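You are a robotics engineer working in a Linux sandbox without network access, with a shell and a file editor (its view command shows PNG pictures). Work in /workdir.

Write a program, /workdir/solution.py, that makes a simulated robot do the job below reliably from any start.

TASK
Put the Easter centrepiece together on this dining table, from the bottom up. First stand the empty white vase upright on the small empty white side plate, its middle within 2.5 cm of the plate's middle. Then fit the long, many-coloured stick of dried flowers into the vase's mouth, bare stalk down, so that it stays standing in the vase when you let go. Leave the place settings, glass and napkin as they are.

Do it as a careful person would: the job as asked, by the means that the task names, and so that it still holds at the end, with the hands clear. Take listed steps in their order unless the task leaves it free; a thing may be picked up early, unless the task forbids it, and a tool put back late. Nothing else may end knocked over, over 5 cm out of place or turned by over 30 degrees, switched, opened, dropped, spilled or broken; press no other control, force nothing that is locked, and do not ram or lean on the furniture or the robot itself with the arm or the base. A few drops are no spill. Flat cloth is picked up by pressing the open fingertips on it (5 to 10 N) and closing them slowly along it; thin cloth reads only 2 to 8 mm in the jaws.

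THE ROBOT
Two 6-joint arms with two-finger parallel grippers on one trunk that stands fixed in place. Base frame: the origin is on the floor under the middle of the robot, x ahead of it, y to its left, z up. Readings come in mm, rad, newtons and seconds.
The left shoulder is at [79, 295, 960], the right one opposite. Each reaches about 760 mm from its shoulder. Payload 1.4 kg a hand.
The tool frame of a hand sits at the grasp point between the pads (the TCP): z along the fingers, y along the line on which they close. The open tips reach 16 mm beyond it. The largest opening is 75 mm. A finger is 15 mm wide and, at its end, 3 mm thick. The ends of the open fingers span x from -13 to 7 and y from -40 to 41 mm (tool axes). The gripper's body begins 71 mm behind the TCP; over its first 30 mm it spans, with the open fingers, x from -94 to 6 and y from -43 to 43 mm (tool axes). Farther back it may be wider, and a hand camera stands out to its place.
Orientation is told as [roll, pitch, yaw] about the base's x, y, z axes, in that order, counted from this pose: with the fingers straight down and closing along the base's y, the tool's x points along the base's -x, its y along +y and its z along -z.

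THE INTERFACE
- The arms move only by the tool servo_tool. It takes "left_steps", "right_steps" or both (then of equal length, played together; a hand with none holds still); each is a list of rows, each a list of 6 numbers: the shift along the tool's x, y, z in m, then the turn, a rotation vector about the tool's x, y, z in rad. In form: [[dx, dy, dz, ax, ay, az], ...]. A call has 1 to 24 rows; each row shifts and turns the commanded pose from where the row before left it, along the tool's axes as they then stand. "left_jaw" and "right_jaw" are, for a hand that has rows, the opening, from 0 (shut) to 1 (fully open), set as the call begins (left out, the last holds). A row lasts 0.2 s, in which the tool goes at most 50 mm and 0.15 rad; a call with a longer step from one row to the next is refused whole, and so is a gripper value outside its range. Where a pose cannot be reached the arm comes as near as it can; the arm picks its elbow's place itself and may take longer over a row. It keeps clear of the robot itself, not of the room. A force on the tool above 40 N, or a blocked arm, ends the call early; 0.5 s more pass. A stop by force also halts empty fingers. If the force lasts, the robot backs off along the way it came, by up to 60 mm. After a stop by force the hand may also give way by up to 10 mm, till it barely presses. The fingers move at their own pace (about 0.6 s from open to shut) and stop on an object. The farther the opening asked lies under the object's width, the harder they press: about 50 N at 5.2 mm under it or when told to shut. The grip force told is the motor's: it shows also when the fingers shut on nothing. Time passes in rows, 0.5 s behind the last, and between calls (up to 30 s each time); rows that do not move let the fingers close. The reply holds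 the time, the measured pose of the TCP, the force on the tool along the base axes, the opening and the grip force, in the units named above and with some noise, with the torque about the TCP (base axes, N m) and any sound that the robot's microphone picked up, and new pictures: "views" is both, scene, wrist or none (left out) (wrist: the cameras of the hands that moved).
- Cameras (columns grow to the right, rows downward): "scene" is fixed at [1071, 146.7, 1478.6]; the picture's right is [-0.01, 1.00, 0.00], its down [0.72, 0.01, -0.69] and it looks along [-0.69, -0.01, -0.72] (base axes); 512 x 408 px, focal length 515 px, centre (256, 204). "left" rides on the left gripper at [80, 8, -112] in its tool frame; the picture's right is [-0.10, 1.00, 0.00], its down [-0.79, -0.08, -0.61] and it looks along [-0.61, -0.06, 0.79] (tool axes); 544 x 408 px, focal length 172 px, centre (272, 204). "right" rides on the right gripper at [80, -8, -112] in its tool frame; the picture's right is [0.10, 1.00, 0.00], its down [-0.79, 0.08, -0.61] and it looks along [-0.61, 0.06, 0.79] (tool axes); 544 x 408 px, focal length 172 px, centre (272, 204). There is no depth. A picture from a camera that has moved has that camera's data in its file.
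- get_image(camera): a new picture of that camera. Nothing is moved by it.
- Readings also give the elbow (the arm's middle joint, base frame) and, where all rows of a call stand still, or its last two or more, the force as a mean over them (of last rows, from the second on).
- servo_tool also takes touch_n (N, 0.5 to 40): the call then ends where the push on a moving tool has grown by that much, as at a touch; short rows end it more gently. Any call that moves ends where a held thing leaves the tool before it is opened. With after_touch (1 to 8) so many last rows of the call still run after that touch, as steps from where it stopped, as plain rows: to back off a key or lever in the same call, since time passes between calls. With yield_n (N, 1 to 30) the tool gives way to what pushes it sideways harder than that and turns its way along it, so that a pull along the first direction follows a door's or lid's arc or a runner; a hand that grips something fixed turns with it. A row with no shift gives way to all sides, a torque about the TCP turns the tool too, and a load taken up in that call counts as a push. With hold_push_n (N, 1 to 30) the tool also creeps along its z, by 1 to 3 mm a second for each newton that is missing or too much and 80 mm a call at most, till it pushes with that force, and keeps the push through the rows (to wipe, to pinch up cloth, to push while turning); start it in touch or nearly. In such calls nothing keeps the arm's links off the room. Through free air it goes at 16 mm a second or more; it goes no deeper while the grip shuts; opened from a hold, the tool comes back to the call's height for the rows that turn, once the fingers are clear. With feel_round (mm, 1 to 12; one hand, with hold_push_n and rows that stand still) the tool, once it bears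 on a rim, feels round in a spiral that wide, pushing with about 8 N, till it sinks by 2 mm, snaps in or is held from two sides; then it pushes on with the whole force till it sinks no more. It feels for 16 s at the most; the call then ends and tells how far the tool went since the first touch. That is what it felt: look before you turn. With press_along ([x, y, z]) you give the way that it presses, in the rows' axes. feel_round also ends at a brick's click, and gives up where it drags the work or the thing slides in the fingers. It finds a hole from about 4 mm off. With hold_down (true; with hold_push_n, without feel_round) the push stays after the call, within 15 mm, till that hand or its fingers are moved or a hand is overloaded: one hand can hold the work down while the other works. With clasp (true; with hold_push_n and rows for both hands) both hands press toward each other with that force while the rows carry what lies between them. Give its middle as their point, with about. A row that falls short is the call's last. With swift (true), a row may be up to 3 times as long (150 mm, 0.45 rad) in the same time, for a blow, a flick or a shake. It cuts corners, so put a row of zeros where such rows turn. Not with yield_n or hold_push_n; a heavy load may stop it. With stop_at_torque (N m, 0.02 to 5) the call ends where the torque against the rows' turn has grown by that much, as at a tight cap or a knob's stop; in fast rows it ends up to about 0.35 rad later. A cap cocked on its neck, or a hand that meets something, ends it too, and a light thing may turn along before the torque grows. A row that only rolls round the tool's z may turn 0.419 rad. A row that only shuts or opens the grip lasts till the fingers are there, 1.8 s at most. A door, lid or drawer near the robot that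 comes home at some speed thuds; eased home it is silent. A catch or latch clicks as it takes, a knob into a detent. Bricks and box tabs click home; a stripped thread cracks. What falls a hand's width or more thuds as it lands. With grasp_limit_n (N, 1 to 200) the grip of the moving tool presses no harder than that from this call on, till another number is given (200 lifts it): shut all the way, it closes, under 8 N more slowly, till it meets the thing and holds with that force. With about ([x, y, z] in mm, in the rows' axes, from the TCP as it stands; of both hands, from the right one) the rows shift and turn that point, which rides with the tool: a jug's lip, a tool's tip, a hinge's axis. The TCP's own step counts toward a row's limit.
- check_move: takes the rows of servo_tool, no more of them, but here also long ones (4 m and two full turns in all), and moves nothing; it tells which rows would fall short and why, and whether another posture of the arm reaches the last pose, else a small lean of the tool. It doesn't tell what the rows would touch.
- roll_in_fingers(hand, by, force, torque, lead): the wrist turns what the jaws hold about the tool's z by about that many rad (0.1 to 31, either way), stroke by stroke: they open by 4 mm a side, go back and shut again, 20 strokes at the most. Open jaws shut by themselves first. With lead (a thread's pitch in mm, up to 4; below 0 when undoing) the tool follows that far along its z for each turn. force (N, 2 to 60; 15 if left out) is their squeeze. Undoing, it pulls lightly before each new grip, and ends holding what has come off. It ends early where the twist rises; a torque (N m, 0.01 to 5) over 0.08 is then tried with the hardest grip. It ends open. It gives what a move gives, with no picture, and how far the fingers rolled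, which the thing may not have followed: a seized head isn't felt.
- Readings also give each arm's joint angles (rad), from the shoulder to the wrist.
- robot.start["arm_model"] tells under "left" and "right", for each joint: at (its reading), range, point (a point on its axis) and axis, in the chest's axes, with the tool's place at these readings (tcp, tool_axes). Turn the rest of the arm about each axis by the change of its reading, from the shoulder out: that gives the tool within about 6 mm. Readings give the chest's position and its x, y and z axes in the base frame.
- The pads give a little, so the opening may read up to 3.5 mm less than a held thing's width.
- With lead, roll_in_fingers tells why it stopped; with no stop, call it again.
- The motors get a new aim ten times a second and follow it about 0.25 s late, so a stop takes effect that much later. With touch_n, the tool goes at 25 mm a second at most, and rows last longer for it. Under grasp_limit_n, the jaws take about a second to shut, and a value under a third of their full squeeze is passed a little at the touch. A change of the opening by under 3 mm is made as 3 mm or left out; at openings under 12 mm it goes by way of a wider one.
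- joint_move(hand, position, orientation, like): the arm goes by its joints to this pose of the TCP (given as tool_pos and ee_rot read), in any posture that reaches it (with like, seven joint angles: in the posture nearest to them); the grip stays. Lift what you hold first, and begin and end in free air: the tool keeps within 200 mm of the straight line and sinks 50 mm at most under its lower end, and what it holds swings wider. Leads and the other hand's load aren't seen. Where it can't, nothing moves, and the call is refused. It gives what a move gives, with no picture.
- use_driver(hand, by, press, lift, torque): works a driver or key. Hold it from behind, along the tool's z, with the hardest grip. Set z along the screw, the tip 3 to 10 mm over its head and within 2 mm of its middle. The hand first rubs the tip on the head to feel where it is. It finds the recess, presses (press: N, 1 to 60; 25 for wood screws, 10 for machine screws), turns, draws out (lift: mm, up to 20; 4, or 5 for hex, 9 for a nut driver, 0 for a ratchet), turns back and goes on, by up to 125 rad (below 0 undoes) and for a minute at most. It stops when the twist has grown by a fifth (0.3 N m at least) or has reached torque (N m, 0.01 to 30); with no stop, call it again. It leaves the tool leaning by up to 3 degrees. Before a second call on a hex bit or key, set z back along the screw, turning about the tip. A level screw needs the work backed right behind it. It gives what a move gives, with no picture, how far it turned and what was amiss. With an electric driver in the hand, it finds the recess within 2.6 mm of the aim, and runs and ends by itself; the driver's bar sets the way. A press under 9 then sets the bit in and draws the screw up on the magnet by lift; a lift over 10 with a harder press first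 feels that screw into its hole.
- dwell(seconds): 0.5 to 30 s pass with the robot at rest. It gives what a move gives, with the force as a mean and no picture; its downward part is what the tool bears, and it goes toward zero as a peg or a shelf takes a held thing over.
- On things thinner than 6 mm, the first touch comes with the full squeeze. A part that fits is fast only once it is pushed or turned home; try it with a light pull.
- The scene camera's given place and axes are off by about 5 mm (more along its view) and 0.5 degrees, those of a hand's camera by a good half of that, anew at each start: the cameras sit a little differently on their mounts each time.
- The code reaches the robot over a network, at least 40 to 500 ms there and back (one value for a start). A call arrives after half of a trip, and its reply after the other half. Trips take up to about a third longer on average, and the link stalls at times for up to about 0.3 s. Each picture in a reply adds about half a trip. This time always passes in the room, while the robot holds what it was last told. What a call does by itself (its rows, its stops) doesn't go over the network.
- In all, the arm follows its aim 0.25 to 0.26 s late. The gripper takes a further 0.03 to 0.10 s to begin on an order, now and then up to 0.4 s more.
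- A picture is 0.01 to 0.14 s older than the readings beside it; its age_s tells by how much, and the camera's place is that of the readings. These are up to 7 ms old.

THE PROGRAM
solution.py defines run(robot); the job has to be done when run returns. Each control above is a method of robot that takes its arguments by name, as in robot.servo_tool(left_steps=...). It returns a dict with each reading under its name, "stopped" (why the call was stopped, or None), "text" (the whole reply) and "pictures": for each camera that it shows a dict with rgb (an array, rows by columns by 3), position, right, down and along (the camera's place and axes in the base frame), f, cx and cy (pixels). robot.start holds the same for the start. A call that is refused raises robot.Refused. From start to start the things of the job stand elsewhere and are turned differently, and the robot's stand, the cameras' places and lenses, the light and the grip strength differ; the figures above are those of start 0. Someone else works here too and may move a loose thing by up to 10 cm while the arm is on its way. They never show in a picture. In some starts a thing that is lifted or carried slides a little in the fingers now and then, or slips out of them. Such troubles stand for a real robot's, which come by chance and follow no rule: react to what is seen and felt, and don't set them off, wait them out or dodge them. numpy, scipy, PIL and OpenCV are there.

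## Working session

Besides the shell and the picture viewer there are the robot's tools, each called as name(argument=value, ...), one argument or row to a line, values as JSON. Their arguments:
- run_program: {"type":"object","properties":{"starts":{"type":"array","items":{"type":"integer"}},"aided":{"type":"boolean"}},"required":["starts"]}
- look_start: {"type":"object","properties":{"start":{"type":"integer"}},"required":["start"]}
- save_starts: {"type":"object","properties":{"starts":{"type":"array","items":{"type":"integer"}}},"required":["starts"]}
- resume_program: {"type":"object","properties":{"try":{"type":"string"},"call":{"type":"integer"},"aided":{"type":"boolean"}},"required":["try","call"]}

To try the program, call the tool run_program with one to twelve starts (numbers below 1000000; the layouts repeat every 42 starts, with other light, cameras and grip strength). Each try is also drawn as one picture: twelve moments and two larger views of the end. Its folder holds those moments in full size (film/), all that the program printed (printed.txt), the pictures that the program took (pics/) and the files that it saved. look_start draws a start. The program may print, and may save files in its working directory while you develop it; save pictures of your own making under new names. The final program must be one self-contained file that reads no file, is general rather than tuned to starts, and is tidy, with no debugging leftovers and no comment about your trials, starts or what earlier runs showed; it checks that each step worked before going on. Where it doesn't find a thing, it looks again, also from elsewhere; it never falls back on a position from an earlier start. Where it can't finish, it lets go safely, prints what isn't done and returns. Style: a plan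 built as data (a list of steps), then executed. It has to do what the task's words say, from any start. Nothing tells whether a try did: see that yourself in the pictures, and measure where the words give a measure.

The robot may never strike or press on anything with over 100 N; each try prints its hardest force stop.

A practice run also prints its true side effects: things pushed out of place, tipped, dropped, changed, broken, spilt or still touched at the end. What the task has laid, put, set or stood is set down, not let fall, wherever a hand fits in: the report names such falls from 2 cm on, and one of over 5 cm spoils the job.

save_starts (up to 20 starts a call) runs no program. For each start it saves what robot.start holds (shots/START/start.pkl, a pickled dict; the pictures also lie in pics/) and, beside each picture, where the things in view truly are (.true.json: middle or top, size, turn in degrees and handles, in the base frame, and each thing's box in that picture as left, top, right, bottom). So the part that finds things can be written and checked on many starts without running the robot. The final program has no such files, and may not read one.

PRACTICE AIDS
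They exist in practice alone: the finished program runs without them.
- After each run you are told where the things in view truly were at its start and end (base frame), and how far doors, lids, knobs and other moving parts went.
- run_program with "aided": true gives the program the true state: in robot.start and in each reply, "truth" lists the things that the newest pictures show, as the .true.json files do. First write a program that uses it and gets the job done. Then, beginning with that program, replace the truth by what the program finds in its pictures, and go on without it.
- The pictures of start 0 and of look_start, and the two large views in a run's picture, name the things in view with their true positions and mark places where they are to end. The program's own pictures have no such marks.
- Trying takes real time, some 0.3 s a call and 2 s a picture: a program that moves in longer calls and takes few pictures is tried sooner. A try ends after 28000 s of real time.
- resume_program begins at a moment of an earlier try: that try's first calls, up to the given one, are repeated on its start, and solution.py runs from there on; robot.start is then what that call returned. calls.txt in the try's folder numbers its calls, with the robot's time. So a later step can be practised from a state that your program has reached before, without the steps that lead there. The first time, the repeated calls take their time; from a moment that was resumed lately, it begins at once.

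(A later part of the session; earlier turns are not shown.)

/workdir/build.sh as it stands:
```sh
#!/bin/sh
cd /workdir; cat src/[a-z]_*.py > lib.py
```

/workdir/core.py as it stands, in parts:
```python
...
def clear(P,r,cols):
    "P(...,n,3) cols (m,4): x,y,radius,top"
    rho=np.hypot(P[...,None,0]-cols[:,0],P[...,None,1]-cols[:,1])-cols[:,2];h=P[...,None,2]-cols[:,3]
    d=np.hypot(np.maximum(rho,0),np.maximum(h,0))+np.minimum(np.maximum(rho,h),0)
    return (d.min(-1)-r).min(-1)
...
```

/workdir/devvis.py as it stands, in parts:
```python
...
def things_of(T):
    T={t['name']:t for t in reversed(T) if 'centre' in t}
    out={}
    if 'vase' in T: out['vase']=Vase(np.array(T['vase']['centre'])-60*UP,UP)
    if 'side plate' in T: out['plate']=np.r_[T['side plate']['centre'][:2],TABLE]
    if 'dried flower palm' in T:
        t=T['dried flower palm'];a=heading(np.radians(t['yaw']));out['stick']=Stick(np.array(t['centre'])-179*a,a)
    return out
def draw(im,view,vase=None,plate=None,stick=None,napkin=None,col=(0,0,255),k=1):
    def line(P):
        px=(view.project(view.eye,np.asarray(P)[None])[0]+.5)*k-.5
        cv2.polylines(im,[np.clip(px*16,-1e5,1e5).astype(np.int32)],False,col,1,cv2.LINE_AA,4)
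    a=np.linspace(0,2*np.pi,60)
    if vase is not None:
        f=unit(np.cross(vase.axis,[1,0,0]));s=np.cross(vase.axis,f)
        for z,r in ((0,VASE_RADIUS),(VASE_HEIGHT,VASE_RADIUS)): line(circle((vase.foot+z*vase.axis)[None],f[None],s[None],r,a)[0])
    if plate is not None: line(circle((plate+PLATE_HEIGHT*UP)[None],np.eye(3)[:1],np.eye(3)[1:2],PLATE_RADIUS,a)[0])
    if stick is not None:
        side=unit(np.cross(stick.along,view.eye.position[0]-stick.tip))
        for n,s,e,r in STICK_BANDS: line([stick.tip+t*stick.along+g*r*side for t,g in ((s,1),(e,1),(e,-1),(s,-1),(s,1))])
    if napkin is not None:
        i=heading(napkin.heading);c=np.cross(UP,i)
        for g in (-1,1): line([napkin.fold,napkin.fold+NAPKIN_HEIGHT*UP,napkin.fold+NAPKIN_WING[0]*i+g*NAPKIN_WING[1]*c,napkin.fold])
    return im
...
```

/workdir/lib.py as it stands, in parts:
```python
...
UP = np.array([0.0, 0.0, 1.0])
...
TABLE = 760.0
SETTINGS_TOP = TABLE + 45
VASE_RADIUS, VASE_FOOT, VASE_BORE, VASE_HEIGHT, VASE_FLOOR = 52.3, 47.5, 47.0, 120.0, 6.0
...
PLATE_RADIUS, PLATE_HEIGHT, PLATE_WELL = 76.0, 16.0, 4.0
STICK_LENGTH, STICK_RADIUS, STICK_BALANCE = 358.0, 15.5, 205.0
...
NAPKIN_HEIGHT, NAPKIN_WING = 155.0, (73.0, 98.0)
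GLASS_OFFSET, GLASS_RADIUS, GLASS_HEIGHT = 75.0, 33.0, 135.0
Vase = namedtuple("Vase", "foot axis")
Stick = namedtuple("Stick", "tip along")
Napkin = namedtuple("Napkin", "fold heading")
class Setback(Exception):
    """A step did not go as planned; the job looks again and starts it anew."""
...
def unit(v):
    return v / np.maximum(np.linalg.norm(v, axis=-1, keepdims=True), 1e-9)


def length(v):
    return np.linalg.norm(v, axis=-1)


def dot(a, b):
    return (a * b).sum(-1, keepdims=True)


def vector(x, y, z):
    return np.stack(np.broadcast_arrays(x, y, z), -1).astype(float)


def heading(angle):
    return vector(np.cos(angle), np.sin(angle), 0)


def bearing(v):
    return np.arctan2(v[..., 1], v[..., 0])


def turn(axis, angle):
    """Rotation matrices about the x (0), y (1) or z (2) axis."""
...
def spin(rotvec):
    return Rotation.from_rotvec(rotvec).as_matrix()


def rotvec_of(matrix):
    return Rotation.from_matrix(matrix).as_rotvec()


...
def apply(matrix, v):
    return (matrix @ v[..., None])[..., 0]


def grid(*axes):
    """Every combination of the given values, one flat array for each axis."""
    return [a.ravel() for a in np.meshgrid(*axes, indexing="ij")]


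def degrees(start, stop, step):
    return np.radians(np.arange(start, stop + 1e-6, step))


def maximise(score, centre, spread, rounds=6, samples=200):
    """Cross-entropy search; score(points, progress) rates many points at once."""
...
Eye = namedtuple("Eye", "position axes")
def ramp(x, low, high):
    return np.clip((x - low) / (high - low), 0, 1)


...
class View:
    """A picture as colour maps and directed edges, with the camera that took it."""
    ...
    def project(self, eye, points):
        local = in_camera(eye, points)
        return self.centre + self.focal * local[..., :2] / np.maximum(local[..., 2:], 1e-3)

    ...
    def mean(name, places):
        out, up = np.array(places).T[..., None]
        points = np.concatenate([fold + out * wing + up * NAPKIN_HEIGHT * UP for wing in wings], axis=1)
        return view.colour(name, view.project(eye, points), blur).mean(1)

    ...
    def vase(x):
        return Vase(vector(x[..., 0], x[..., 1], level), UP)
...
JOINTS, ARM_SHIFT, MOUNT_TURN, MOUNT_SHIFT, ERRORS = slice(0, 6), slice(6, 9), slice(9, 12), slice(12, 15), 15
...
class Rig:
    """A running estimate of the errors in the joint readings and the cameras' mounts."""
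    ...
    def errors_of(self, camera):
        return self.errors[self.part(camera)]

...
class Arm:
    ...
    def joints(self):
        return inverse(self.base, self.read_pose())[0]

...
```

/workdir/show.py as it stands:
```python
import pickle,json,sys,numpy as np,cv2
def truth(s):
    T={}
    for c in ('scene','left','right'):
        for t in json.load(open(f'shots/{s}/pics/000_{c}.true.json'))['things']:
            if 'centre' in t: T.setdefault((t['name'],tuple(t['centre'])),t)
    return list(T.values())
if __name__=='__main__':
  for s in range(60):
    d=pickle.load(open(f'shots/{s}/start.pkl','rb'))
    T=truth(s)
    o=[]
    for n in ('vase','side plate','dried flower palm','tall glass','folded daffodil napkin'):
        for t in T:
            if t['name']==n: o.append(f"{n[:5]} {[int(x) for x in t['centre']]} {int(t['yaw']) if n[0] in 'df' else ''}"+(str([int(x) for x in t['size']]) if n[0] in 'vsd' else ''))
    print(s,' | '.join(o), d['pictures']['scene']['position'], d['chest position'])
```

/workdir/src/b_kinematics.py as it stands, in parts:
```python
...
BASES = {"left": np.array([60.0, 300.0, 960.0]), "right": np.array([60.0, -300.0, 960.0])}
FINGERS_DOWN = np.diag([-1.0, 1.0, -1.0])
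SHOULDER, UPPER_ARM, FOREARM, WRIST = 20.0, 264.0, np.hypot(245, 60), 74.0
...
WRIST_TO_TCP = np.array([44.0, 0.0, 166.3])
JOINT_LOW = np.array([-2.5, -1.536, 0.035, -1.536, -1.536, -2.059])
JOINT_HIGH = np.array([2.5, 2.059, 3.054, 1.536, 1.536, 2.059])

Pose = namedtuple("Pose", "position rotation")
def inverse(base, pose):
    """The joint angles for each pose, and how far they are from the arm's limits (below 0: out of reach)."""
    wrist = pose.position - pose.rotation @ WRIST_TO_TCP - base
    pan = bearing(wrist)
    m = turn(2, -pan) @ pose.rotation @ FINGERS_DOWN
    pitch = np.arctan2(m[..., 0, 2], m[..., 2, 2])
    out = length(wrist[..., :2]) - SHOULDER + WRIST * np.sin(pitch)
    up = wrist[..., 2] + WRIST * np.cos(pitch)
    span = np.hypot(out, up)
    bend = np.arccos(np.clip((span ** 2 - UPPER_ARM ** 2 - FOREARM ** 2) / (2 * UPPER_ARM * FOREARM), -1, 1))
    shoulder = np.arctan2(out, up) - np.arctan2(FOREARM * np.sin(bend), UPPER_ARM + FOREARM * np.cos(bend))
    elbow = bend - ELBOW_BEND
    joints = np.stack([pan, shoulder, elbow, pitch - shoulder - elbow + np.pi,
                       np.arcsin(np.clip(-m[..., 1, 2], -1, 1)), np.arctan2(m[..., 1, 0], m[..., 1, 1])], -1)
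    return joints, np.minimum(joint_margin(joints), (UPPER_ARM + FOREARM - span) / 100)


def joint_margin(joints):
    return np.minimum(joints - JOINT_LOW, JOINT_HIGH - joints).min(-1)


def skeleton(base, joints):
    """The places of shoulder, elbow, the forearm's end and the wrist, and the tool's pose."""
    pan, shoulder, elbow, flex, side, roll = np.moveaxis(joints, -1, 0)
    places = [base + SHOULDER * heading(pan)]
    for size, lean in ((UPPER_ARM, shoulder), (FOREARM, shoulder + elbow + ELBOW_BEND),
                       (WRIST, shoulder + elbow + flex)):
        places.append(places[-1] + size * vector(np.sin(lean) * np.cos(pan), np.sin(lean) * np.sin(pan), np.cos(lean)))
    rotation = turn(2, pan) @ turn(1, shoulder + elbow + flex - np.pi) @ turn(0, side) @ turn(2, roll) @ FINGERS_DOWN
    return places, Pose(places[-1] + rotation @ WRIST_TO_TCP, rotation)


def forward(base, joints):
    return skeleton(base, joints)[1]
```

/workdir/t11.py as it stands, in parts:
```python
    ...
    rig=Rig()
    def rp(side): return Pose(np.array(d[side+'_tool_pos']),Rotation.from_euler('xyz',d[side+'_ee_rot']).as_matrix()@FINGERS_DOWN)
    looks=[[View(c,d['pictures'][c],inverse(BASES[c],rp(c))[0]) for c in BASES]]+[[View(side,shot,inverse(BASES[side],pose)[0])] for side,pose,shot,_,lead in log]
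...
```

```bash
cd /workdir && cat > src/e_motion.py <<'E'


# -------------------------------------------------------------------- motion

FULL_OPENING = 75.0
JOINT_FRICTION = np.radians([0.15, 0.5, 0.4, 0.6, 0.25, 0.25])
JOINT_STIFFNESS = np.array([80.0, 80.0, 40.0, 10.0, 10.0, 10.0])
FAST, STEADY, SLOW = 35, 18, 8  # mm a row
STILL = [0.0] * 6


class Arm:
    """One arm, moved by its true joint angles.

    The commands lead these by the joints' friction, by the sag under a load
    and by a trim that the readings give.
    """

    def __init__(self, robot, side, rig):
        self.robot, self.side, self.rig = robot, side, rig
        self.reply, self.opening = robot.start, FULL_OPENING
        self.weight, self.load_point, self.lead = 0.0, np.zeros(3), np.zeros(6)
        self.command, self.aim, self.trim = self.read_pose(), self.read_joints(), np.zeros(6)
        self.trail = []
        self.lens = View(side, robot.start["pictures"][side])
        self.mount = Eye((self.lens.eye.position[0] - self.command.position) @ self.command.rotation,
                         self.lens.eye.axes[0] @ self.command.rotation)

    def read(self, name):
        return self.reply[f"{self.side}_{name}"]

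    def read_pose(self):
        return Pose(np.array(self.read("tool_pos"), float),
                    Rotation.from_euler("xyz", self.read("ee_rot")).as_matrix() @ FINGERS_DOWN)

    def read_joints(self):
        return inverse(BASES[self.side], self.read_pose())[0]

    @property
    def base(self):
        return BASES[self.side] + self.rig.errors_of(self.side)[ARM_SHIFT]

    @property
    def misreading(self):
        return self.rig.errors_of(self.side)[JOINTS]

    @property
    def joints(self):
        return self.read_joints() + self.misreading

    @property
    def pose(self):
        return forward(self.base, self.joints)

    def margin(self, joints):
        """How far these angles are from the limits, both as they truly are and as they would be read."""
        return np.minimum(joint_margin(joints), joint_margin(joints - self.misreading))

    def solve(self, pose):
        return inverse(self.base, pose)[0]

    def sag(self, joints):
        pose = forward(self.base, joints + np.vstack([np.zeros(6), 1e-3 * np.eye(6)]))
        heights = (pose.position + pose.rotation @ self.load_point)[:, 2]
        return self.weight * (heights[1:] - heights[0]) / JOINT_STIFFNESS

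    def rows_to(self, aim, pace):
        self.lead = np.clip(self.lead + 2 * (aim - self.aim), -JOINT_FRICTION, JOINT_FRICTION)
        self.aim = aim
        goal = forward(BASES[self.side], within_limits(aim + self.lead + self.trim + self.sag(aim)))
        shift, twist = goal.position - self.command.position, rotvec_of(self.command.rotation.T @ goal.rotation)
        count = int(np.ceil(max(length(shift) / pace, 250 * length(twist) / pace, 1e-6)))
        rows = [[*map(float, (self.command.rotation @ spin(twist * k / count)).T @ shift / count / 1000),
                 *map(float, twist / count)] for k in range(count)]
        self.command = goal
        return rows

    def send(self, rows, **options):
        for k in range(0, len(rows), 24):
            self.reply = self.robot.servo_tool(**{f"{self.side}_steps": rows[k:k + 24]}, **options,
                                               **{f"{self.side}_jaw": self.opening / FULL_OPENING})
            if self.reply["stopped"]:
                self.command, self.aim, self.trim = self.read_pose(), self.read_joints(), np.zeros(6)
                raise Setback(self.reply["stopped"])

    def follow(self, path, pace=FAST):
        aims = [joints - self.misreading for joints in path]
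        self.trail += aims
        self.send([row for aim in aims for row in self.rows_to(aim, pace)])

    def line(self, goal):
        """Joint angles along the straight way from the present aim to a pose."""
        start = forward(self.base, self.aim + self.misreading)
        shift, twist = goal.position - start.position, rotvec_of(goal.rotation @ start.rotation.T)
        t = np.linspace(0, 1, 2 + int(max(length(shift), 250 * length(twist)) / 7.5))[1:, None]
        return self.solve(Pose(start.position + t * shift, spin(t * twist) @ start.rotation))

    def move(self, goal, pace=STEADY):
        path = self.line(goal)
        if self.margin(path[-1]) < 0:
            raise Setback("the pose is out of reach")
        self.follow(path[::-1][::pace // SLOW][::-1], pace)

    def miss(self):
        """From where the tool should be to where it is."""
        return self.read_pose().position - forward(BASES[self.side], self.aim).position

    def settle(self, tolerance=2.0):
        """In free air: trims the commands until the tool is where it should be."""
        for _ in range(3):
            error = self.aim - self.read_joints()
            if length(self.miss()) < tolerance and np.abs(error).max() < 0.02:
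                break
            self.trim = np.clip(self.trim + error, -0.08, 0.08)
            self.send(self.rows_to(self.aim, SLOW))

    def bear(self, weight, point):
        """Takes up or gives off a load without moving the aim."""
        self.weight, self.load_point, self.trim = weight, point, np.zeros(6)
        self.send(self.rows_to(self.aim, SLOW))

    def set_jaws(self, opening, force=200):
        self.opening = opening
        self.send([STILL] * 8, grasp_limit_n=force)
E
python3 - <<'E'
s=open('/workdir/src/b_kinematics.py').read()
s=s.replace('''JOINT_LOW = np.array([-2.5, -1.536, 0.035, -1.536, -1.536, -2.059])
JOINT_HIGH = np.array([2.5, 2.059, 3.054, 1.536, 1.536, 2.059])''','''# The elbow is kept a little short of straight.
JOINT_LOW = np.array([-2.5, -1.536, 0.4, -1.536, -1.536, -2.059])
JOINT_HIGH = np.array([2.5, 2.059, 3.054, 1.536, 1.536, 2.059])''')
s=s.replace('''    """The joint angles for each pose, and how far they are from the arm's limits (below 0: out of reach)."""''','''    """The joint angles for each pose; one that is out of reach gets a straight elbow."""''')
s=s.replace('''    joints = np.stack([pan, shoulder, elbow, pitch - shoulder - elbow + np.pi,
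                       np.arcsin(np.clip(-m[..., 1, 2], -1, 1)), np.arctan2(m[..., 1, 0], m[..., 1, 1])], -1)
    return joints, np.minimum(joint_margin(joints), (UPPER_ARM + FOREARM - span) / 100)
''','''    return np.stack([pan, shoulder, elbow, pitch - shoulder - elbow + np.pi,
                     np.arcsin(np.clip(-m[..., 1, 2], -1, 1)), np.arctan2(m[..., 1, 0], m[..., 1, 1])], -1)
''')
s=s.replace('''def skeleton(''','''def within_limits(joints):
    return np.clip(joints, JOINT_LOW - [0, 0, 0.1, 0, 0, 0], JOINT_HIGH)


def skeleton(''')
open('/workdir/src/b_kinematics.py','w').write(s)
s=open('/workdir/src/e_motion.py').read()
s=s.replace("self.read_pose())[0]","self.read_pose())").replace("inverse(self.base, pose)[0]","inverse(self.base, pose)")
open('/workdir/src/e_motion.py','w').write(s)
E
cat > src/f_planning.py <<'E'


# ------------------------------------------------------------------ planning

ROOMY, TIGHT = 45.0, 12.0
PLINTH_FRONT, PLINTH_TOP = 155.0, 880.0
MAST = [0, 0, 50, 0, 2000, 0]
# Balls that cover the hand, in the tool frame: x, y, z, radius. A finger's y counts from its pad.
FINGER_BALLS = np.array([[0, 2, 8, 8], [-8, 5, -14, 13], [-14, 10, -40, 20], [-65, 13, -55, 26]])
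BODY_BALLS = np.array([[-12, -25, -75, 21], [-12, 25, -75, 21], [-75, -25, -75, 22], [-75, 25, -75, 22],
                       [-44, 0, -110, 30], [-44, 0, -150, 30], [-44, 0, -185, 32], [-95, 0, -170, 40],
                       [25, 0, -125, 8], [55, 0, -125, 8], [87, 0, -123, 18]])
# Balls on the upper arm, the forearm and the wrist: link, share of its length, radius.
LINK_BALLS = ((0, 0.4, 50), (0, 0.7, 50), (1, 0, 55), (1, 0.25, 55), (1, 0.5, 50), (1, 0.75, 45), (2, 0, 42), (2, 1, 38))
# Balls along a thing's axis: distance from its foot or tip, radius.
AXIS_BALLS = {Vase: np.array([[50, 52], [85, 53], [110, 53]]),
              Stick: np.array([[s, 5 if s < 110 else STICK_RADIUS] for s in np.linspace(5, 345, 15)])}

VASE_HOVER, VASE_CARRY, PINCH_OPENING = 90.0, 42.0, 45.0
STICK_HOVER, STICK_LIFT, STICK_OPENING, WITHDRAW = 100.0, 180.0, 56.0, 90.0
# The stick's way into the vase: its lean, its tip's offset towards the lean, its tip's height over the foot.
INSERTION = ((np.radians(12), -5, 160), (np.radians(18), -18, 70), (np.radians(27), -33, VASE_FLOOR + 2))


def with_radius(centres, radius):
    return np.concatenate([centres, np.broadcast_to(radius, centres.shape[:-1])[..., None]], -1)


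def in_base(pose, points):
    return pose.position[..., None, :] + points @ np.swapaxes(pose.rotation, -1, -2)


def thing_balls(thing):
    (origin, axis), (places, radii) = thing, AXIS_BALLS[type(thing)].T
    return with_radius(origin[..., None, :] + places[:, None] * axis[..., None, :], radii)


def arm_balls(base, joints, opening):
    """The balls of the fingers, and those of the rest of the arm."""
    places, pose = skeleton(base, joints)
    fingers = np.vstack([(FINGER_BALLS + [0, opening / 2, 0, 0]) * [1, sign, 1, 1] for sign in (-1, 1)])
    links = np.stack([with_radius(places[k] + share * (places[k + 1] - places[k]), radius)
                      for k, share, radius in LINK_BALLS], -2)
    fingers, body = (with_radius(in_base(pose, balls[:, :3]), balls[:, 3]) for balls in (fingers, BODY_BALLS))
    return fingers, np.concatenate([body, links], -2)


def columns_of(thing):
    """A thing as upright columns: x, y, radius, bottom, top, rounding."""
    if isinstance(thing, Vase):
        return [[*(thing.foot + VASE_HEIGHT * thing.axis)[:2], VASE_RADIUS, 0, thing.foot[2] + VASE_HEIGHT, 0]]
    if isinstance(thing, Stick):
        return ball_columns(thing_balls(thing))
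    if isinstance(thing, Napkin):
        inward = heading(thing.heading)
        wings = [NAPKIN_WING[0] * inward + sign * NAPKIN_WING[1] * np.cross(UP, inward) for sign in (-1, 1)]
        return ([[*(thing.fold + t * wing)[:2], 4, 0, TABLE + (1 - t) * NAPKIN_HEIGHT, 0]
                 for wing in wings for t in np.linspace(0, 0.9, 6)]
                + [[*(thing.fold + GLASS_OFFSET * inward)[:2], GLASS_RADIUS, 0, TABLE + GLASS_HEIGHT, 0]])
    return [[*thing[:2], PLATE_RADIUS, 0, TABLE + PLATE_HEIGHT, 0]]


def ball_columns(balls):
    return [[x, y, 0, z, z, radius] for x, y, z, radius in balls]


class Room:
    """One arm among the things, the other arm and the robot's own stand. Gaps are in mm."""

    def __init__(self, arm, other, things):
        self.arm = arm
        self.columns = np.array([MAST, *ball_columns(np.vstack(arm_balls(other.base, other.joints, 0)) + [0, 0, 0, 20]),
                                 *(column for thing in things for column in columns_of(thing))], np.float32)

    def gap(self, balls, floor=SETTINGS_TOP):
        x, y, z, radius = np.moveaxis(balls.astype(np.float32), -1, 0)
        gap = np.minimum(z - floor, np.hypot(np.maximum(x - PLINTH_FRONT, 0), np.maximum(z - PLINTH_TOP, 0)))
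        for cx, cy, size, bottom, top, rounding in self.columns:
            out, off = np.sqrt((x - cx) ** 2 + (y - cy) ** 2) - size, np.maximum(z - top, bottom - z)
            gap = np.minimum(gap, np.sqrt(np.maximum(out, 0) ** 2 + np.maximum(off, 0) ** 2)
                             + np.minimum(np.maximum(out, off), 0) - rounding)
        return (gap - radius).min(-1)

    def arm_gap(self, joints, opening, held=None, floor=SETTINGS_TOP):
        """The least gap around the arm and what it holds; nearness to a joint's limit counts as a small gap."""
        gap = np.minimum(600 * self.arm.margin(joints), 3 * ROOMY)
        fingers, rest = arm_balls(self.arm.base, joints[gap > -ROOMY], opening)
        gaps = [gap[gap > -ROOMY], self.gap(fingers, floor), self.gap(rest)]
        if held is not None:
            balls = thing_balls(held)
            centres = in_base(forward(self.arm.base, joints[gap > -ROOMY]), balls[:, :3])
            gaps.append(self.gap(with_radius(centres, balls[:, 3]), floor))
        gap[gap > -ROOMY] = np.min(gaps, axis=0)
        return gap

    def pose_gap(self, poses, opening):
        """The least gap over several poses of a hand that may come down to the table."""
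        return np.min([self.arm_gap(self.arm.solve(pose), opening, floor=0) for pose in poses], axis=0)


def raised(pose, height):
    return Pose(pose.position + height * UP, pose.rotation)


def withdrawn(pose):
    return Pose(pose.position - WITHDRAW * pose.rotation[..., 2], pose.rotation)


def pick(arrays, index):
    return type(arrays)(*(a[index] for a in arrays))


def hand_pose(held, point, attitude):
    """The tool's pose that has a held thing's foot or tip at this point and its axis along the attitude's z."""
    origin, axis = held
    side = unit(np.array([0.0, 1.0, 0.0]) - axis * axis[..., 1:2])
    rotation = attitude @ np.stack([np.cross(side, axis), side, axis], -2)
    return Pose(point - apply(rotation, origin), rotation)


def clear_path(start, goal, spread, gaps):
    """The straight way between two sets of numbers, bent as little as keeps it clear."""
    t, spread = np.linspace(0, 1, 21)[:, None], np.tile(spread, 2)

    def paths(x):
        once, twice = np.split(x[:, None], 2, axis=-1)
        return start + t * (goal - start) + np.sin(np.pi * t) * once + np.sin(2 * np.pi * t) * twice

    def score(x, _):
        return -(np.maximum(ROOMY - gaps(paths(x)), 0) ** 2).mean(1) - 3 * ((x / spread) ** 2).sum(1)

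    for scale, samples in ((1, 96), (2.5, 400)):
        path = paths(maximise(score, 0 * spread, scale * spread, rounds=9, samples=samples)[0][None])
        gap = gaps(path)[0]
        if gap.min() > min(2 * TIGHT, gap[0] - 3, gap[-1] - 3):
            return path[0, 1:]
    raise Setback("no clear way")


def plan_route(room, goal, opening, held=None):
    path = clear_path(room.arm.joints, goal, np.array([0.15, 0.2, 0.25, 0.25, 0.25, 0.25]),
                      lambda joints: room.arm_gap(joints, opening, held))
    return path[::-1][::int(np.clip(1.4 / np.abs(path - path[-1]).max(), 1, 20))][::-1]


def plan_post(room, targets, scene, shunned):
    """Joint angles at which a hand's camera sees the targets and the arm hinders neither work nor the scene camera."""
    arm = room.arm
    sights = unit(scene - targets)

    def score(joints, _=None):
        pose = forward(arm.base, joints)
        eye = Eye(pose.position + pose.rotation @ arm.mount.position, arm.mount.axes @ pose.rotation.transpose(0, 2, 1))
        u, v = np.moveaxis(arm.lens.project(eye, targets[None]) / [arm.lens.width, arm.lens.height], -1, 0)
        seen = ramp(np.min([u, 1 - u, v, 0.43 - v], axis=0), -0.15, 0.04).mean(1)
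        balls = np.concatenate(arm_balls(arm.base, joints, 0), -2)[..., None, :]
        offsets, radius = balls[..., :3] - targets, balls[..., 3]
        hindrance = [(length(offsets[..., :2]) - radius).min((1, 2)) - 200,
                     (np.sign(arm.base[1]) * balls[..., 1] - radius).min((1, 2)) - 120,
                     (length(offsets - sights * dot(offsets, sights)) - radius).min((1, 2)) - 50,
                     2 * (room.arm_gap(joints, FULL_OPENING) - 90), eye.position[:, 2] - 1030,
                     *(length(eye.position - place) - 150 for place in shunned)]
        return (300 * seen - 0.15 * length(eye.position[:, None] - targets).mean(1) + np.minimum(hindrance, 0).sum(0)
                - 4 * length(joints - arm.joints))

    seeds = np.random.default_rng(0).uniform([-1.3, -1.2, 0.6, -1.3, -1.3, -1.5], [1.3, 0.8, 2.6, 1.3, 1.3, 1.5], (3000, 6))
    values = score(seeds)
    joints, best = max((maximise(score, seeds[k], np.full(6, 0.15), rounds=8, samples=120)
                        for k in np.argsort(-values)[:3]), key=lambda found: found[1])
    return joints if best > score(arm.joints[None])[0] + 15 else None


# The vase is pinched by its wall, at the side, with the fingers tilted as much as the reach needs.

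def rim_pinches(side, tilt):
    """The vase in the tool's frame, for a pinch on this side with this tilt."""
    depth = np.interp(tilt, np.radians([30, 45, 58, 66]), [20, 17, 12, 9])
    ahead = (7 / np.cos(tilt) + depth * np.tan(tilt) - 13) / 2
    to_tool = FINGERS_DOWN @ turn(1, tilt)
    return Vase(apply(to_tool, -vector(ahead, side * (VASE_RADIUS + VASE_BORE) / 2, VASE_HEIGHT - depth)), to_tool @ UP)


def best_yaws(room, held, foot):
    """For each hold of the vase: the best heading for the hand with the vase at this place, and its merit."""
    swivel = degrees(-90, 90, 7.5)
    yaws = bearing(foot - room.arm.base) + swivel
    pose = hand_pose(Vase(held.foot[:, None], held.axis[:, None]), foot, turn(2, yaws))
    gaps = room.pose_gap([raised(pose, height) for height in (0, VASE_CARRY, VASE_HOVER)], PINCH_OPENING)
    merits = np.where(gaps > TIGHT, np.minimum(gaps, ROOMY) - 8 * swivel ** 2, -np.inf)
    return yaws[merits.argmax(1)], merits.max(1)


def plan_pinch(room, vase, spot):
    """Merit, hold and the hand's heading for taking the vase to a spot."""
    side, tilt = grid([-1, 1], degrees(27, 69, 3))
    held = rim_pinches(side, tilt)
    (yaws, taking), (_, leaving) = best_yaws(room, held, vase.foot), best_yaws(room, held, spot)
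    merits = taking + leaving - 80 * (tilt - np.radians(42)) ** 2
    return merits.max(), pick(held, merits.argmax()), yaws[merits.argmax()]


def plan_carry(room, held, foot, yaw):
    """The way of the upright vase from where it hangs to this place and heading."""
    arm = room.arm
    start = np.r_[in_base(arm.pose, held.foot[None])[0], bearing(arm.pose.rotation[:, 1]) - np.pi / 2]
    start[3] = yaw + (start[3] - yaw + np.pi) % (2 * np.pi) - np.pi

    def joints(x):
        return arm.solve(hand_pose(held, x[..., :3], turn(2, x[..., 3])))

    def gaps(x):
        pose = forward(arm.base, joints(x))
        balls = thing_balls(Vase(x[..., :3], np.broadcast_to(UP, pose.position.shape)))
        return np.minimum(room.arm_gap(joints(x), 0), room.gap(balls, TABLE) + 15)

    return joints(clear_path(start, np.r_[foot, yaw], np.array([20, 20, 8, 0.25]), gaps))


# The stick is taken across, from above, with the fingertips just over the table.

StickGrip = namedtuple("StickGrip", "held spin place")


def stick_grips(places):
    """Grips at these distances from the tip, with the hand either way round, leaning and rolled."""
    place, way, lean, roll = grid(places, [-1, 1], degrees(-20, 30, 10), degrees(-10, 10, 10))
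    along = vector(way * np.cos(lean), 0, -np.sin(lean))
    below = 16 * np.cos(lean) + 6.5 * np.abs(np.sin(lean)) + 30 * np.abs(np.sin(roll)) + 1.5 - STICK_RADIUS
    held = Stick(vector(0, 0, below / np.cos(lean)) - place[:, None] * along, along)
    return StickGrip(held, roll + np.pi * (way > 0), place), 25 * np.abs(roll) + 10 * np.abs(lean - 0.2)


def grip_at(grips, k):
    return StickGrip(pick(grips.held, k), grips.spin[k], grips.place[k])


def grip_pose(grip, stick):
    lean = np.arccos(stick.along[2])
    return hand_pose(grip.held, stick.tip, turn(2, bearing(stick.along)) @ turn(1, lean) @ turn(2, grip.spin))


def grip_gaps(room, grips, stick, heights):
    """The gaps of each grip on the way down; the camera and the hand's body must also clear the stick itself."""
    pose = grip_pose(grips, stick)
    return room.pose_gap([raised(pose, height) for height in heights], STICK_OPENING)


def insertion_poses(held, vase, azimuth, twist):
    return [hand_pose(held, vase.foot + offset * heading(azimuth) + height * UP,
                      turn(2, azimuth) @ turn(1, lean) @ turn(2, twist)) for lean, offset, height in INSERTION]


def plan_insertion(room, held, vase, joints):
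    """Merit, the way that the stick will lean and the hand's twist about it, near the given joint angles."""
    azimuth, twist = grid(degrees(0, 345, 15), degrees(0, 345, 15))
    poses = insertion_poses(held, vase, azimuth, twist)
    gaps = room.pose_gap([*poses, withdrawn(poses[-1])], FULL_OPENING)
    merits = np.where(gaps > TIGHT, np.minimum(gaps, ROOMY) - 6 * length(room.arm.solve(poses[0]) - joints), -np.inf)
    return merits.max(), azimuth[merits.argmax()], twist[merits.argmax()]


def plan_stick_pick(room, stick, vase, farthest):
    """Merit and grip for lifting the stick and standing it in the vase."""
    grips, awkward = stick_grips([s for s in (196, 226, 257, 289) if s < farthest])
    gaps = grip_gaps(room, grips, stick, (0, 35, STICK_HOVER, STICK_LIFT))
    merits = np.where(gaps > 1.5 * TIGHT, np.minimum(gaps, ROOMY) - awkward - 0.15 * np.abs(grips.place - STICK_BALANCE), -np.inf)
    best = -np.inf, None
    for k in np.argsort(-merits)[:min(8, np.isfinite(merits).sum())]:
        grip = grip_at(grips, k)
        lifted = room.arm.solve(raised(grip_pose(grip, stick), STICK_LIFT))
        best = max(best, (merits[k] + plan_insertion(room, grip.held, vase, lifted)[0], grip), key=lambda plan: plan[0])
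    return best


def slid(stick, distance):
    return Stick(stick.tip - distance * stick.along, stick.along)


def plan_stick_drag(room, stick, distance):
    """Merit, grip and length of the best stroke that draws the stick along itself, at most by this distance."""
    grips, awkward = stick_grips([25, 50, 75, 100, 135, 165, 196, 226, 257, 289])
    gaps, best = np.inf, (-np.inf, None, 0)
    for stroke in np.linspace(0, distance, 1 + int(abs(distance) / 20)):
        gaps = np.minimum(gaps, grip_gaps(room, grips, slid(stick, stroke), (0, 35, STICK_HOVER)))
        merits = np.where(gaps > 1.5 * TIGHT, abs(stroke) + np.minimum(gaps, ROOMY) - awkward, -np.inf)
        if stroke:
            best = max(best, (merits.max(), grip_at(grips, merits.argmax()), stroke), key=lambda plan: plan[0])
    return best
E
sh build.sh
cat > mock.py <<'E'
import pickle
from devvis import *
from show import truth
class Fake:
    def __init__(s,n): s.start=pickle.load(open(f'shots/{n}/start.pkl','rb'))
def put(arm,q):
    P=forward(BASES[arm.side],q-arm.misreading);arm.reply=dict(arm.reply);arm.reply[arm.side+'_tool_pos']=P.position;arm.reply[arm.side+'_ee_rot']=Rotation.from_matrix(P.rotation@FINGERS_DOWN).as_euler('xyz');arm.aim=q-arm.misreading
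def setup(n):
    r=Fake(n);rig=Rig();L,R=(Arm(r,s,rig) for s in BASES);T=things_of(truth(n))
    u=-T['stick'].along;c=T['stick'].tip-179*u;nap=Napkin((c-14*u+26*np.cross(UP,u))*[1,1,0]+TABLE*UP,bearing(u)+np.pi/2)
    return r,L,R,T,nap
E
cat > t15.py <<'E'
import sys,time
from mock import *
np.set_printoptions(precision=0,suppress=True,linewidth=170)
for n in map(int,sys.argv[1:]):
    r,L,R,T,nap=setup(n);print('== start',n,'scene',r.start['pictures']['scene']['position'])
    v,p,st=T['vase'],T['plate'],T['stick']
    targets=np.array([p,p+300*UP,v.foot,v.foot+120*UP,st.tip,st.tip+300*st.along])
    for a,o in ((L,R),(R,L)):
        t0=time.time();room=Room(a,o,[v,p,st,nap]);q=plan_post(room,targets,r.start['pictures']['scene']['position'],[]);t1=time.time()
        path=plan_route(room,q,75);put(a,q);P=a.pose;eye=Eye((P.position+P.rotation@a.mount.position)[None],(a.mount.axes@P.rotation.T)[None])
        print(a.side,f'{t1-t0:.1f}s {time.time()-t1:.1f}s',np.round(q,2).tolist(),'cam',eye.position[0],'tcp',P.position,a.lens.project(eye,targets[None])[0].astype(int).tolist(),len(path),room.arm_gap(path,75).min())
    spot=p+PLATE_WELL*UP
    for a,o in ((L,R),(R,L)):
        t0=time.time();room=Room(a,o,[p,st,nap]);m,held,yaw=plan_pinch(room,v,spot)
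        if np.isfinite(m):
            y2,m2=best_yaws(room,Vase(held.foot[None],held.axis[None]),spot)
            print(' vase',a.side,f'{time.time()-t0:.1f}s merit {m:.0f} side {-np.sign(held.foot[1])} tilt {np.degrees(np.arccos(-held.axis[2])):.0f} yaw {np.degrees(yaw):.0f} -> {np.degrees(y2[0]):.0f} {m2[0]:.0f}')
    v2=Vase(spot,UP)
    for a,o in ((L,R),(R,L)):
        room=Room(a,o,[p,v2,nap])
        for D in (0,80,120,160,200,240):
            t0=time.time();m,g=plan_stick_pick(room,slid(st,D),v2,300)
            if np.isfinite(m):
                mi,az,tw=plan_insertion(room,g.held,v2,a.solve(raised(grip_pose(g,slid(st,D)),180)))
                print(' stick',a.side,D,f'{time.time()-t0:.1f}s merit {m:.0f} s {g.place} along {np.round(g.held.along,2).tolist()} spin {np.degrees(g.spin):.0f} ins {mi:.0f} az {np.degrees(az):.0f} tw {np.degrees(tw):.0f}')
        m,g,D=plan_stick_drag(room,st,200)
        if np.isfinite(m): print(' drag',a.side,f'{m:.0f} s {g.place} along {np.round(g.held.along,2).tolist()} D {D}')
E
python3 t15.py 0 6 30 19
```

```text
== start 0 scene [1071.  147. 1479.]
left 0.2s 0.2s [0.5, 0.0, 1.61, 1.38, -1.05, -1.17] cam [ 280.  432. 1067.] tcp [ 366.  324. 1082.] [[228, 46], [220, 170], [404, 25], [391, 94], [309, 16], [157, 17]] 20 80.90325927734375
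right 0.2s 0.2s [-0.31, 0.04, 2.37, 0.12, 1.05, -1.13] cam [ 276. -263. 1044.] tcp [ 391. -234.  973.] [[203, 103], [391, 21], [274, 70], [309, 54], [245, 48], [109, 22]] 20 94.53054809570312
 vase left 0.0s merit 89 side -1.0 tilt 42 yaw -10 -> -25 44
 stick left 160 0.0s merit 33 s 196 along [0.94, 0.0, -0.34] spin 180 ins 16 az 240 tw 195
 stick left 200 0.1s merit 50 s 226 along [-1.0, 0.0, -0.0] spin 0 ins 34 az 240 tw 15
 stick left 240 0.1s merit 48 s 226 along [0.98, 0.0, -0.17] spin 190 ins 28 az 255 tw 180
 drag left 143 s 25 along [0.94, 0.0, -0.34] D 120.0
== start 6 scene [1076.  186. 1432.]
left 0.2s 0.2s [0.15, 0.07, 1.5, 1.23, -0.97, -1.34] cam [ 384.  373. 1081.] tcp [ 415.  239. 1089.] [[180, 55], [215, 192], [348, 25], [358, 79], [277, 16], [86, 18]] 20 76.49386596679688
right 0.2s 0.2s [-0.54, -0.28, 2.38, 0.8, 1.19, -1.09] cam [ 214. -286. 1131.] tcp [ 312. -253. 1040.] [[181, 146], [272, 16], [282, 158], [308, 143], [245, 133], [119, 83]] 20 127.91224670410156
 stick left 160 0.0s merit 37 s 196 along [0.94, 0.0, -0.34] spin 180 ins 20 az 225 tw 195
 stick left 200 0.0s merit 43 s 196 along [0.87, 0.0, -0.5] spin 180 ins 30 az 30 tw 165
 stick left 240 0.1s merit 41 s 226 along [0.87, 0.0, -0.5] spin 180 ins 30 az 45 tw 150
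 drag left 43 s 25 along [0.94, 0.0, -0.34] D 20.0
== start 30 scene [ 755. -540. 1406.]
left 0.2s 0.2s [0.35, 0.3, 1.36, 1.26, -1.13, -1.02] cam [ 373.  411. 1043.] tcp [ 449.  299. 1069.] [[259, 43], [240, 165], [441, 34], [416, 106], [343, 19], [195, 16]] 20 119.14530737238431
right 0.2s 0.2s [-0.34, 0.44, 1.58, 0.85, 1.02, -1.0] cam [ 389. -310. 1111.] tcp [ 482. -278. 1015.] [[225, 128], [361, 34], [291, 88], [322, 68], [260, 75], [156, 87]] 20 117.68575286865234
== start 19 scene [ 522. -538. 1364.]
left 0.2s 0.2s [0.51, -0.01, 1.75, 1.32, -1.11, -1.23] cam [ 277.  425. 1034.] tcp [ 359.  317. 1057.] [[258, 45], [245, 175], [404, 24], [386, 99], [354, 17], [188, 16]] 20 45.30580370100425
right 0.2s 0.2s [-0.18, -0.15, 2.33, 0.52, 0.67, -0.99] cam [ 250. -220. 1050.] tcp [ 352. -219.  958.] [[287, 90], [518, 51], [351, 49], [403, 34], [341, 30], [238, 21]] 20 112.47906494140625
 vase left 0.0s merit 90 side -1.0 tilt 42 yaw -5 -> -27 45
 stick left 160 0.0s merit 27 s 196 along [0.94, 0.0, -0.34] spin 180 ins 11 az 45 tw 165
 stick left 200 0.1s merit 32 s 196 along [0.94, 0.0, -0.34] spin 190 ins 12 az 45 tw 165
 stick left 240 0.1s merit 40 s 289 along [1.0, 0.0, -0.0] spin 190 ins 35 az 225 tw 210
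 drag left 100 s 25 along [0.98, 0.0, -0.17] D 80.0
```

```bash
cd /workdir && ls && cat build.sh && cat src/a_head.py src/b_kinematics.py
```

```text
__pycache__
build.sh
core.py
devlib.py
devvis.py
kin.py
lib.py
mock.py
mont.py
pics
pv.py
runs
shots
show.py
solution.py
src
start0
t1.py
t10.py
t11.py
t12.py
t13.py
t14.py
t15.py
t2.py
t3.py
t4.py
t5.py
t6.py
t7.py
t8.py
t9.py
v
#!/bin/sh
cd /workdir; cat src/[a-z]_*.py > lib.py
"""Easter centrepiece: the vase goes on the side plate, then the flower stick into the vase.

Things are found by fitting their known shapes to the pictures. One hand works
while the other holds its camera on the plate as a second view. Lengths are in
mm and angles in rad, in the base frame unless a name says otherwise.
"""
import itertools
from collections import namedtuple

import cv2
import numpy as np
from scipy.spatial.transform import Rotation

UP = np.array([0.0, 0.0, 1.0])

# ---------------------------------------------------------------- the things

TABLE = 760.0
SETTINGS_TOP = TABLE + 45
VASE_RADIUS, VASE_FOOT, VASE_BORE, VASE_HEIGHT, VASE_FLOOR = 52.3, 47.5, 47.0, 120.0, 6.0
VASE_WEIGHT = 2.8
PLATE_RADIUS, PLATE_HEIGHT, PLATE_WELL = 76.0, 16.0, 4.0
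STICK_LENGTH, STICK_RADIUS, STICK_BALANCE = 358.0, 15.5, 205.0
# From the stalk's tip on: colour, start, end, radius.
STICK_BANDS = (("straw", 0, 113, 4.5), ("purple", 113, 179, 15), ("magenta", 179, 212, 15),
               ("leaf", 212, 242, 14.5), ("straw", 242, 274, 14), ("purple", 274, 306, 13),
               ("straw", 306, 353, 9))
# The napkin is a standing V; its x runs from the fold into the V, where the glass stands.
NAPKIN_HEIGHT, NAPKIN_WING = 155.0, (73.0, 98.0)
GLASS_OFFSET, GLASS_RADIUS, GLASS_HEIGHT = 75.0, 33.0, 135.0

Vase = namedtuple("Vase", "foot axis")
Stick = namedtuple("Stick", "tip along")
Napkin = namedtuple("Napkin", "fold heading")


class Setback(Exception):
    """A step did not go as planned; the job looks again and starts it anew."""


# ------------------------------------------------------------------ geometry

def unit(v):
    return v / np.maximum(np.linalg.norm(v, axis=-1, keepdims=True), 1e-9)


def length(v):
    return np.linalg.norm(v, axis=-1)


def dot(a, b):
    return (a * b).sum(-1, keepdims=True)


def vector(x, y, z):
    return np.stack(np.broadcast_arrays(x, y, z), -1).astype(float)


def heading(angle):
    return vector(np.cos(angle), np.sin(angle), 0)


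def bearing(v):
    return np.arctan2(v[..., 1], v[..., 0])


def turn(axis, angle):
    """Rotation matrices about the x (0), y (1) or z (2) axis."""
    angle = np.asarray(angle, float)
    i, j = (axis + 1) % 3, (axis + 2) % 3
    m = np.zeros(angle.shape + (3, 3))
    m[..., axis, axis] = 1
    m[..., i, i] = m[..., j, j] = np.cos(angle)
    m[..., j, i], m[..., i, j] = np.sin(angle), -np.sin(angle)
    return m


def spin(rotvec):
    return Rotation.from_rotvec(rotvec).as_matrix()


def rotvec_of(matrix):
    return Rotation.from_matrix(matrix).as_rotvec()


def swing(a, b):
    """The shortest rotation that takes direction a to direction b."""
    axis = np.cross(a, b)
    return spin(unit(axis) * np.arctan2(length(axis), a @ b))


def apply(matrix, v):
    return (matrix @ v[..., None])[..., 0]


def grid(*axes):
    """Every combination of the given values, one flat array for each axis."""
    return [a.ravel() for a in np.meshgrid(*axes, indexing="ij")]


def degrees(start, stop, step):
    return np.radians(np.arange(start, stop + 1e-6, step))


def maximise(score, centre, spread, rounds=6, samples=200):
    """Cross-entropy search; score(points, progress) rates many points at once."""
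    rng = np.random.default_rng(0)
    best = centre = np.array(centre, float)
    factor = np.diag(np.array(spread, float))
    floor = 1e-4 * factor @ factor + 1e-12 * np.eye(len(centre))
    for k in range(rounds):
        points = centre + rng.standard_normal((samples, len(centre))) @ factor.T
        points[0], points[1] = centre, best
        values = score(points, k / (rounds - 1))
        elite = points[np.argsort(-values)[:samples // 8]]
        best, offsets, centre = elite[0], elite - centre, elite.mean(0)
        factor = np.linalg.cholesky(0.8 * offsets.T @ offsets / len(elite) + 0.2 * factor @ factor.T + floor)
    return best, float(values.max())



# ---------------------------------------------------------------- kinematics

BASES = {"left": np.array([60.0, 300.0, 960.0]), "right": np.array([60.0, -300.0, 960.0])}
FINGERS_DOWN = np.diag([-1.0, 1.0, -1.0])
SHOULDER, UPPER_ARM, FOREARM, WRIST = 20.0, 264.0, np.hypot(245, 60), 74.0
ELBOW_BEND = np.arctan2(245, 60) - np.pi / 2
WRIST_TO_TCP = np.array([44.0, 0.0, 166.3])
# The elbow is kept a little short of straight.
JOINT_LOW = np.array([-2.5, -1.536, 0.4, -1.536, -1.536, -2.059])
JOINT_HIGH = np.array([2.5, 2.059, 3.054, 1.536, 1.536, 2.059])

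Pose = namedtuple("Pose", "position rotation")


def inverse(base, pose):
    """The joint angles for each pose; one that is out of reach gets a straight elbow."""
    wrist = pose.position - pose.rotation @ WRIST_TO_TCP - base
    pan = bearing(wrist)
    m = turn(2, -pan) @ pose.rotation @ FINGERS_DOWN
    pitch = np.arctan2(m[..., 0, 2], m[..., 2, 2])
    out = length(wrist[..., :2]) - SHOULDER + WRIST * np.sin(pitch)
    up = wrist[..., 2] + WRIST * np.cos(pitch)
    span = np.hypot(out, up)
    bend = np.arccos(np.clip((span ** 2 - UPPER_ARM ** 2 - FOREARM ** 2) / (2 * UPPER_ARM * FOREARM), -1, 1))
    shoulder = np.arctan2(out, up) - np.arctan2(FOREARM * np.sin(bend), UPPER_ARM + FOREARM * np.cos(bend))
    elbow = bend - ELBOW_BEND
    return np.stack([pan, shoulder, elbow, pitch - shoulder - elbow + np.pi,
                     np.arcsin(np.clip(-m[..., 1, 2], -1, 1)), np.arctan2(m[..., 1, 0], m[..., 1, 1])], -1)


def joint_margin(joints):
    return np.minimum(joints - JOINT_LOW, JOINT_HIGH - joints).min(-1)


def within_limits(joints):
    return np.clip(joints, JOINT_LOW - [0, 0, 0.1, 0, 0, 0], JOINT_HIGH)


def skeleton(base, joints):
    """The places of shoulder, elbow, the forearm's end and the wrist, and the tool's pose."""
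    pan, shoulder, elbow, flex, side, roll = np.moveaxis(joints, -1, 0)
    places = [base + SHOULDER * heading(pan)]
    for size, lean in ((UPPER_ARM, shoulder), (FOREARM, shoulder + elbow + ELBOW_BEND),
                       (WRIST, shoulder + elbow + flex)):
        places.append(places[-1] + size * vector(np.sin(lean) * np.cos(pan), np.sin(lean) * np.sin(pan), np.cos(lean)))
    rotation = turn(2, pan) @ turn(1, shoulder + elbow + flex - np.pi) @ turn(0, side) @ turn(2, roll) @ FINGERS_DOWN
    return places, Pose(places[-1] + rotation @ WRIST_TO_TCP, rotation)


def forward(base, joints):
    return skeleton(base, joints)[1]
```

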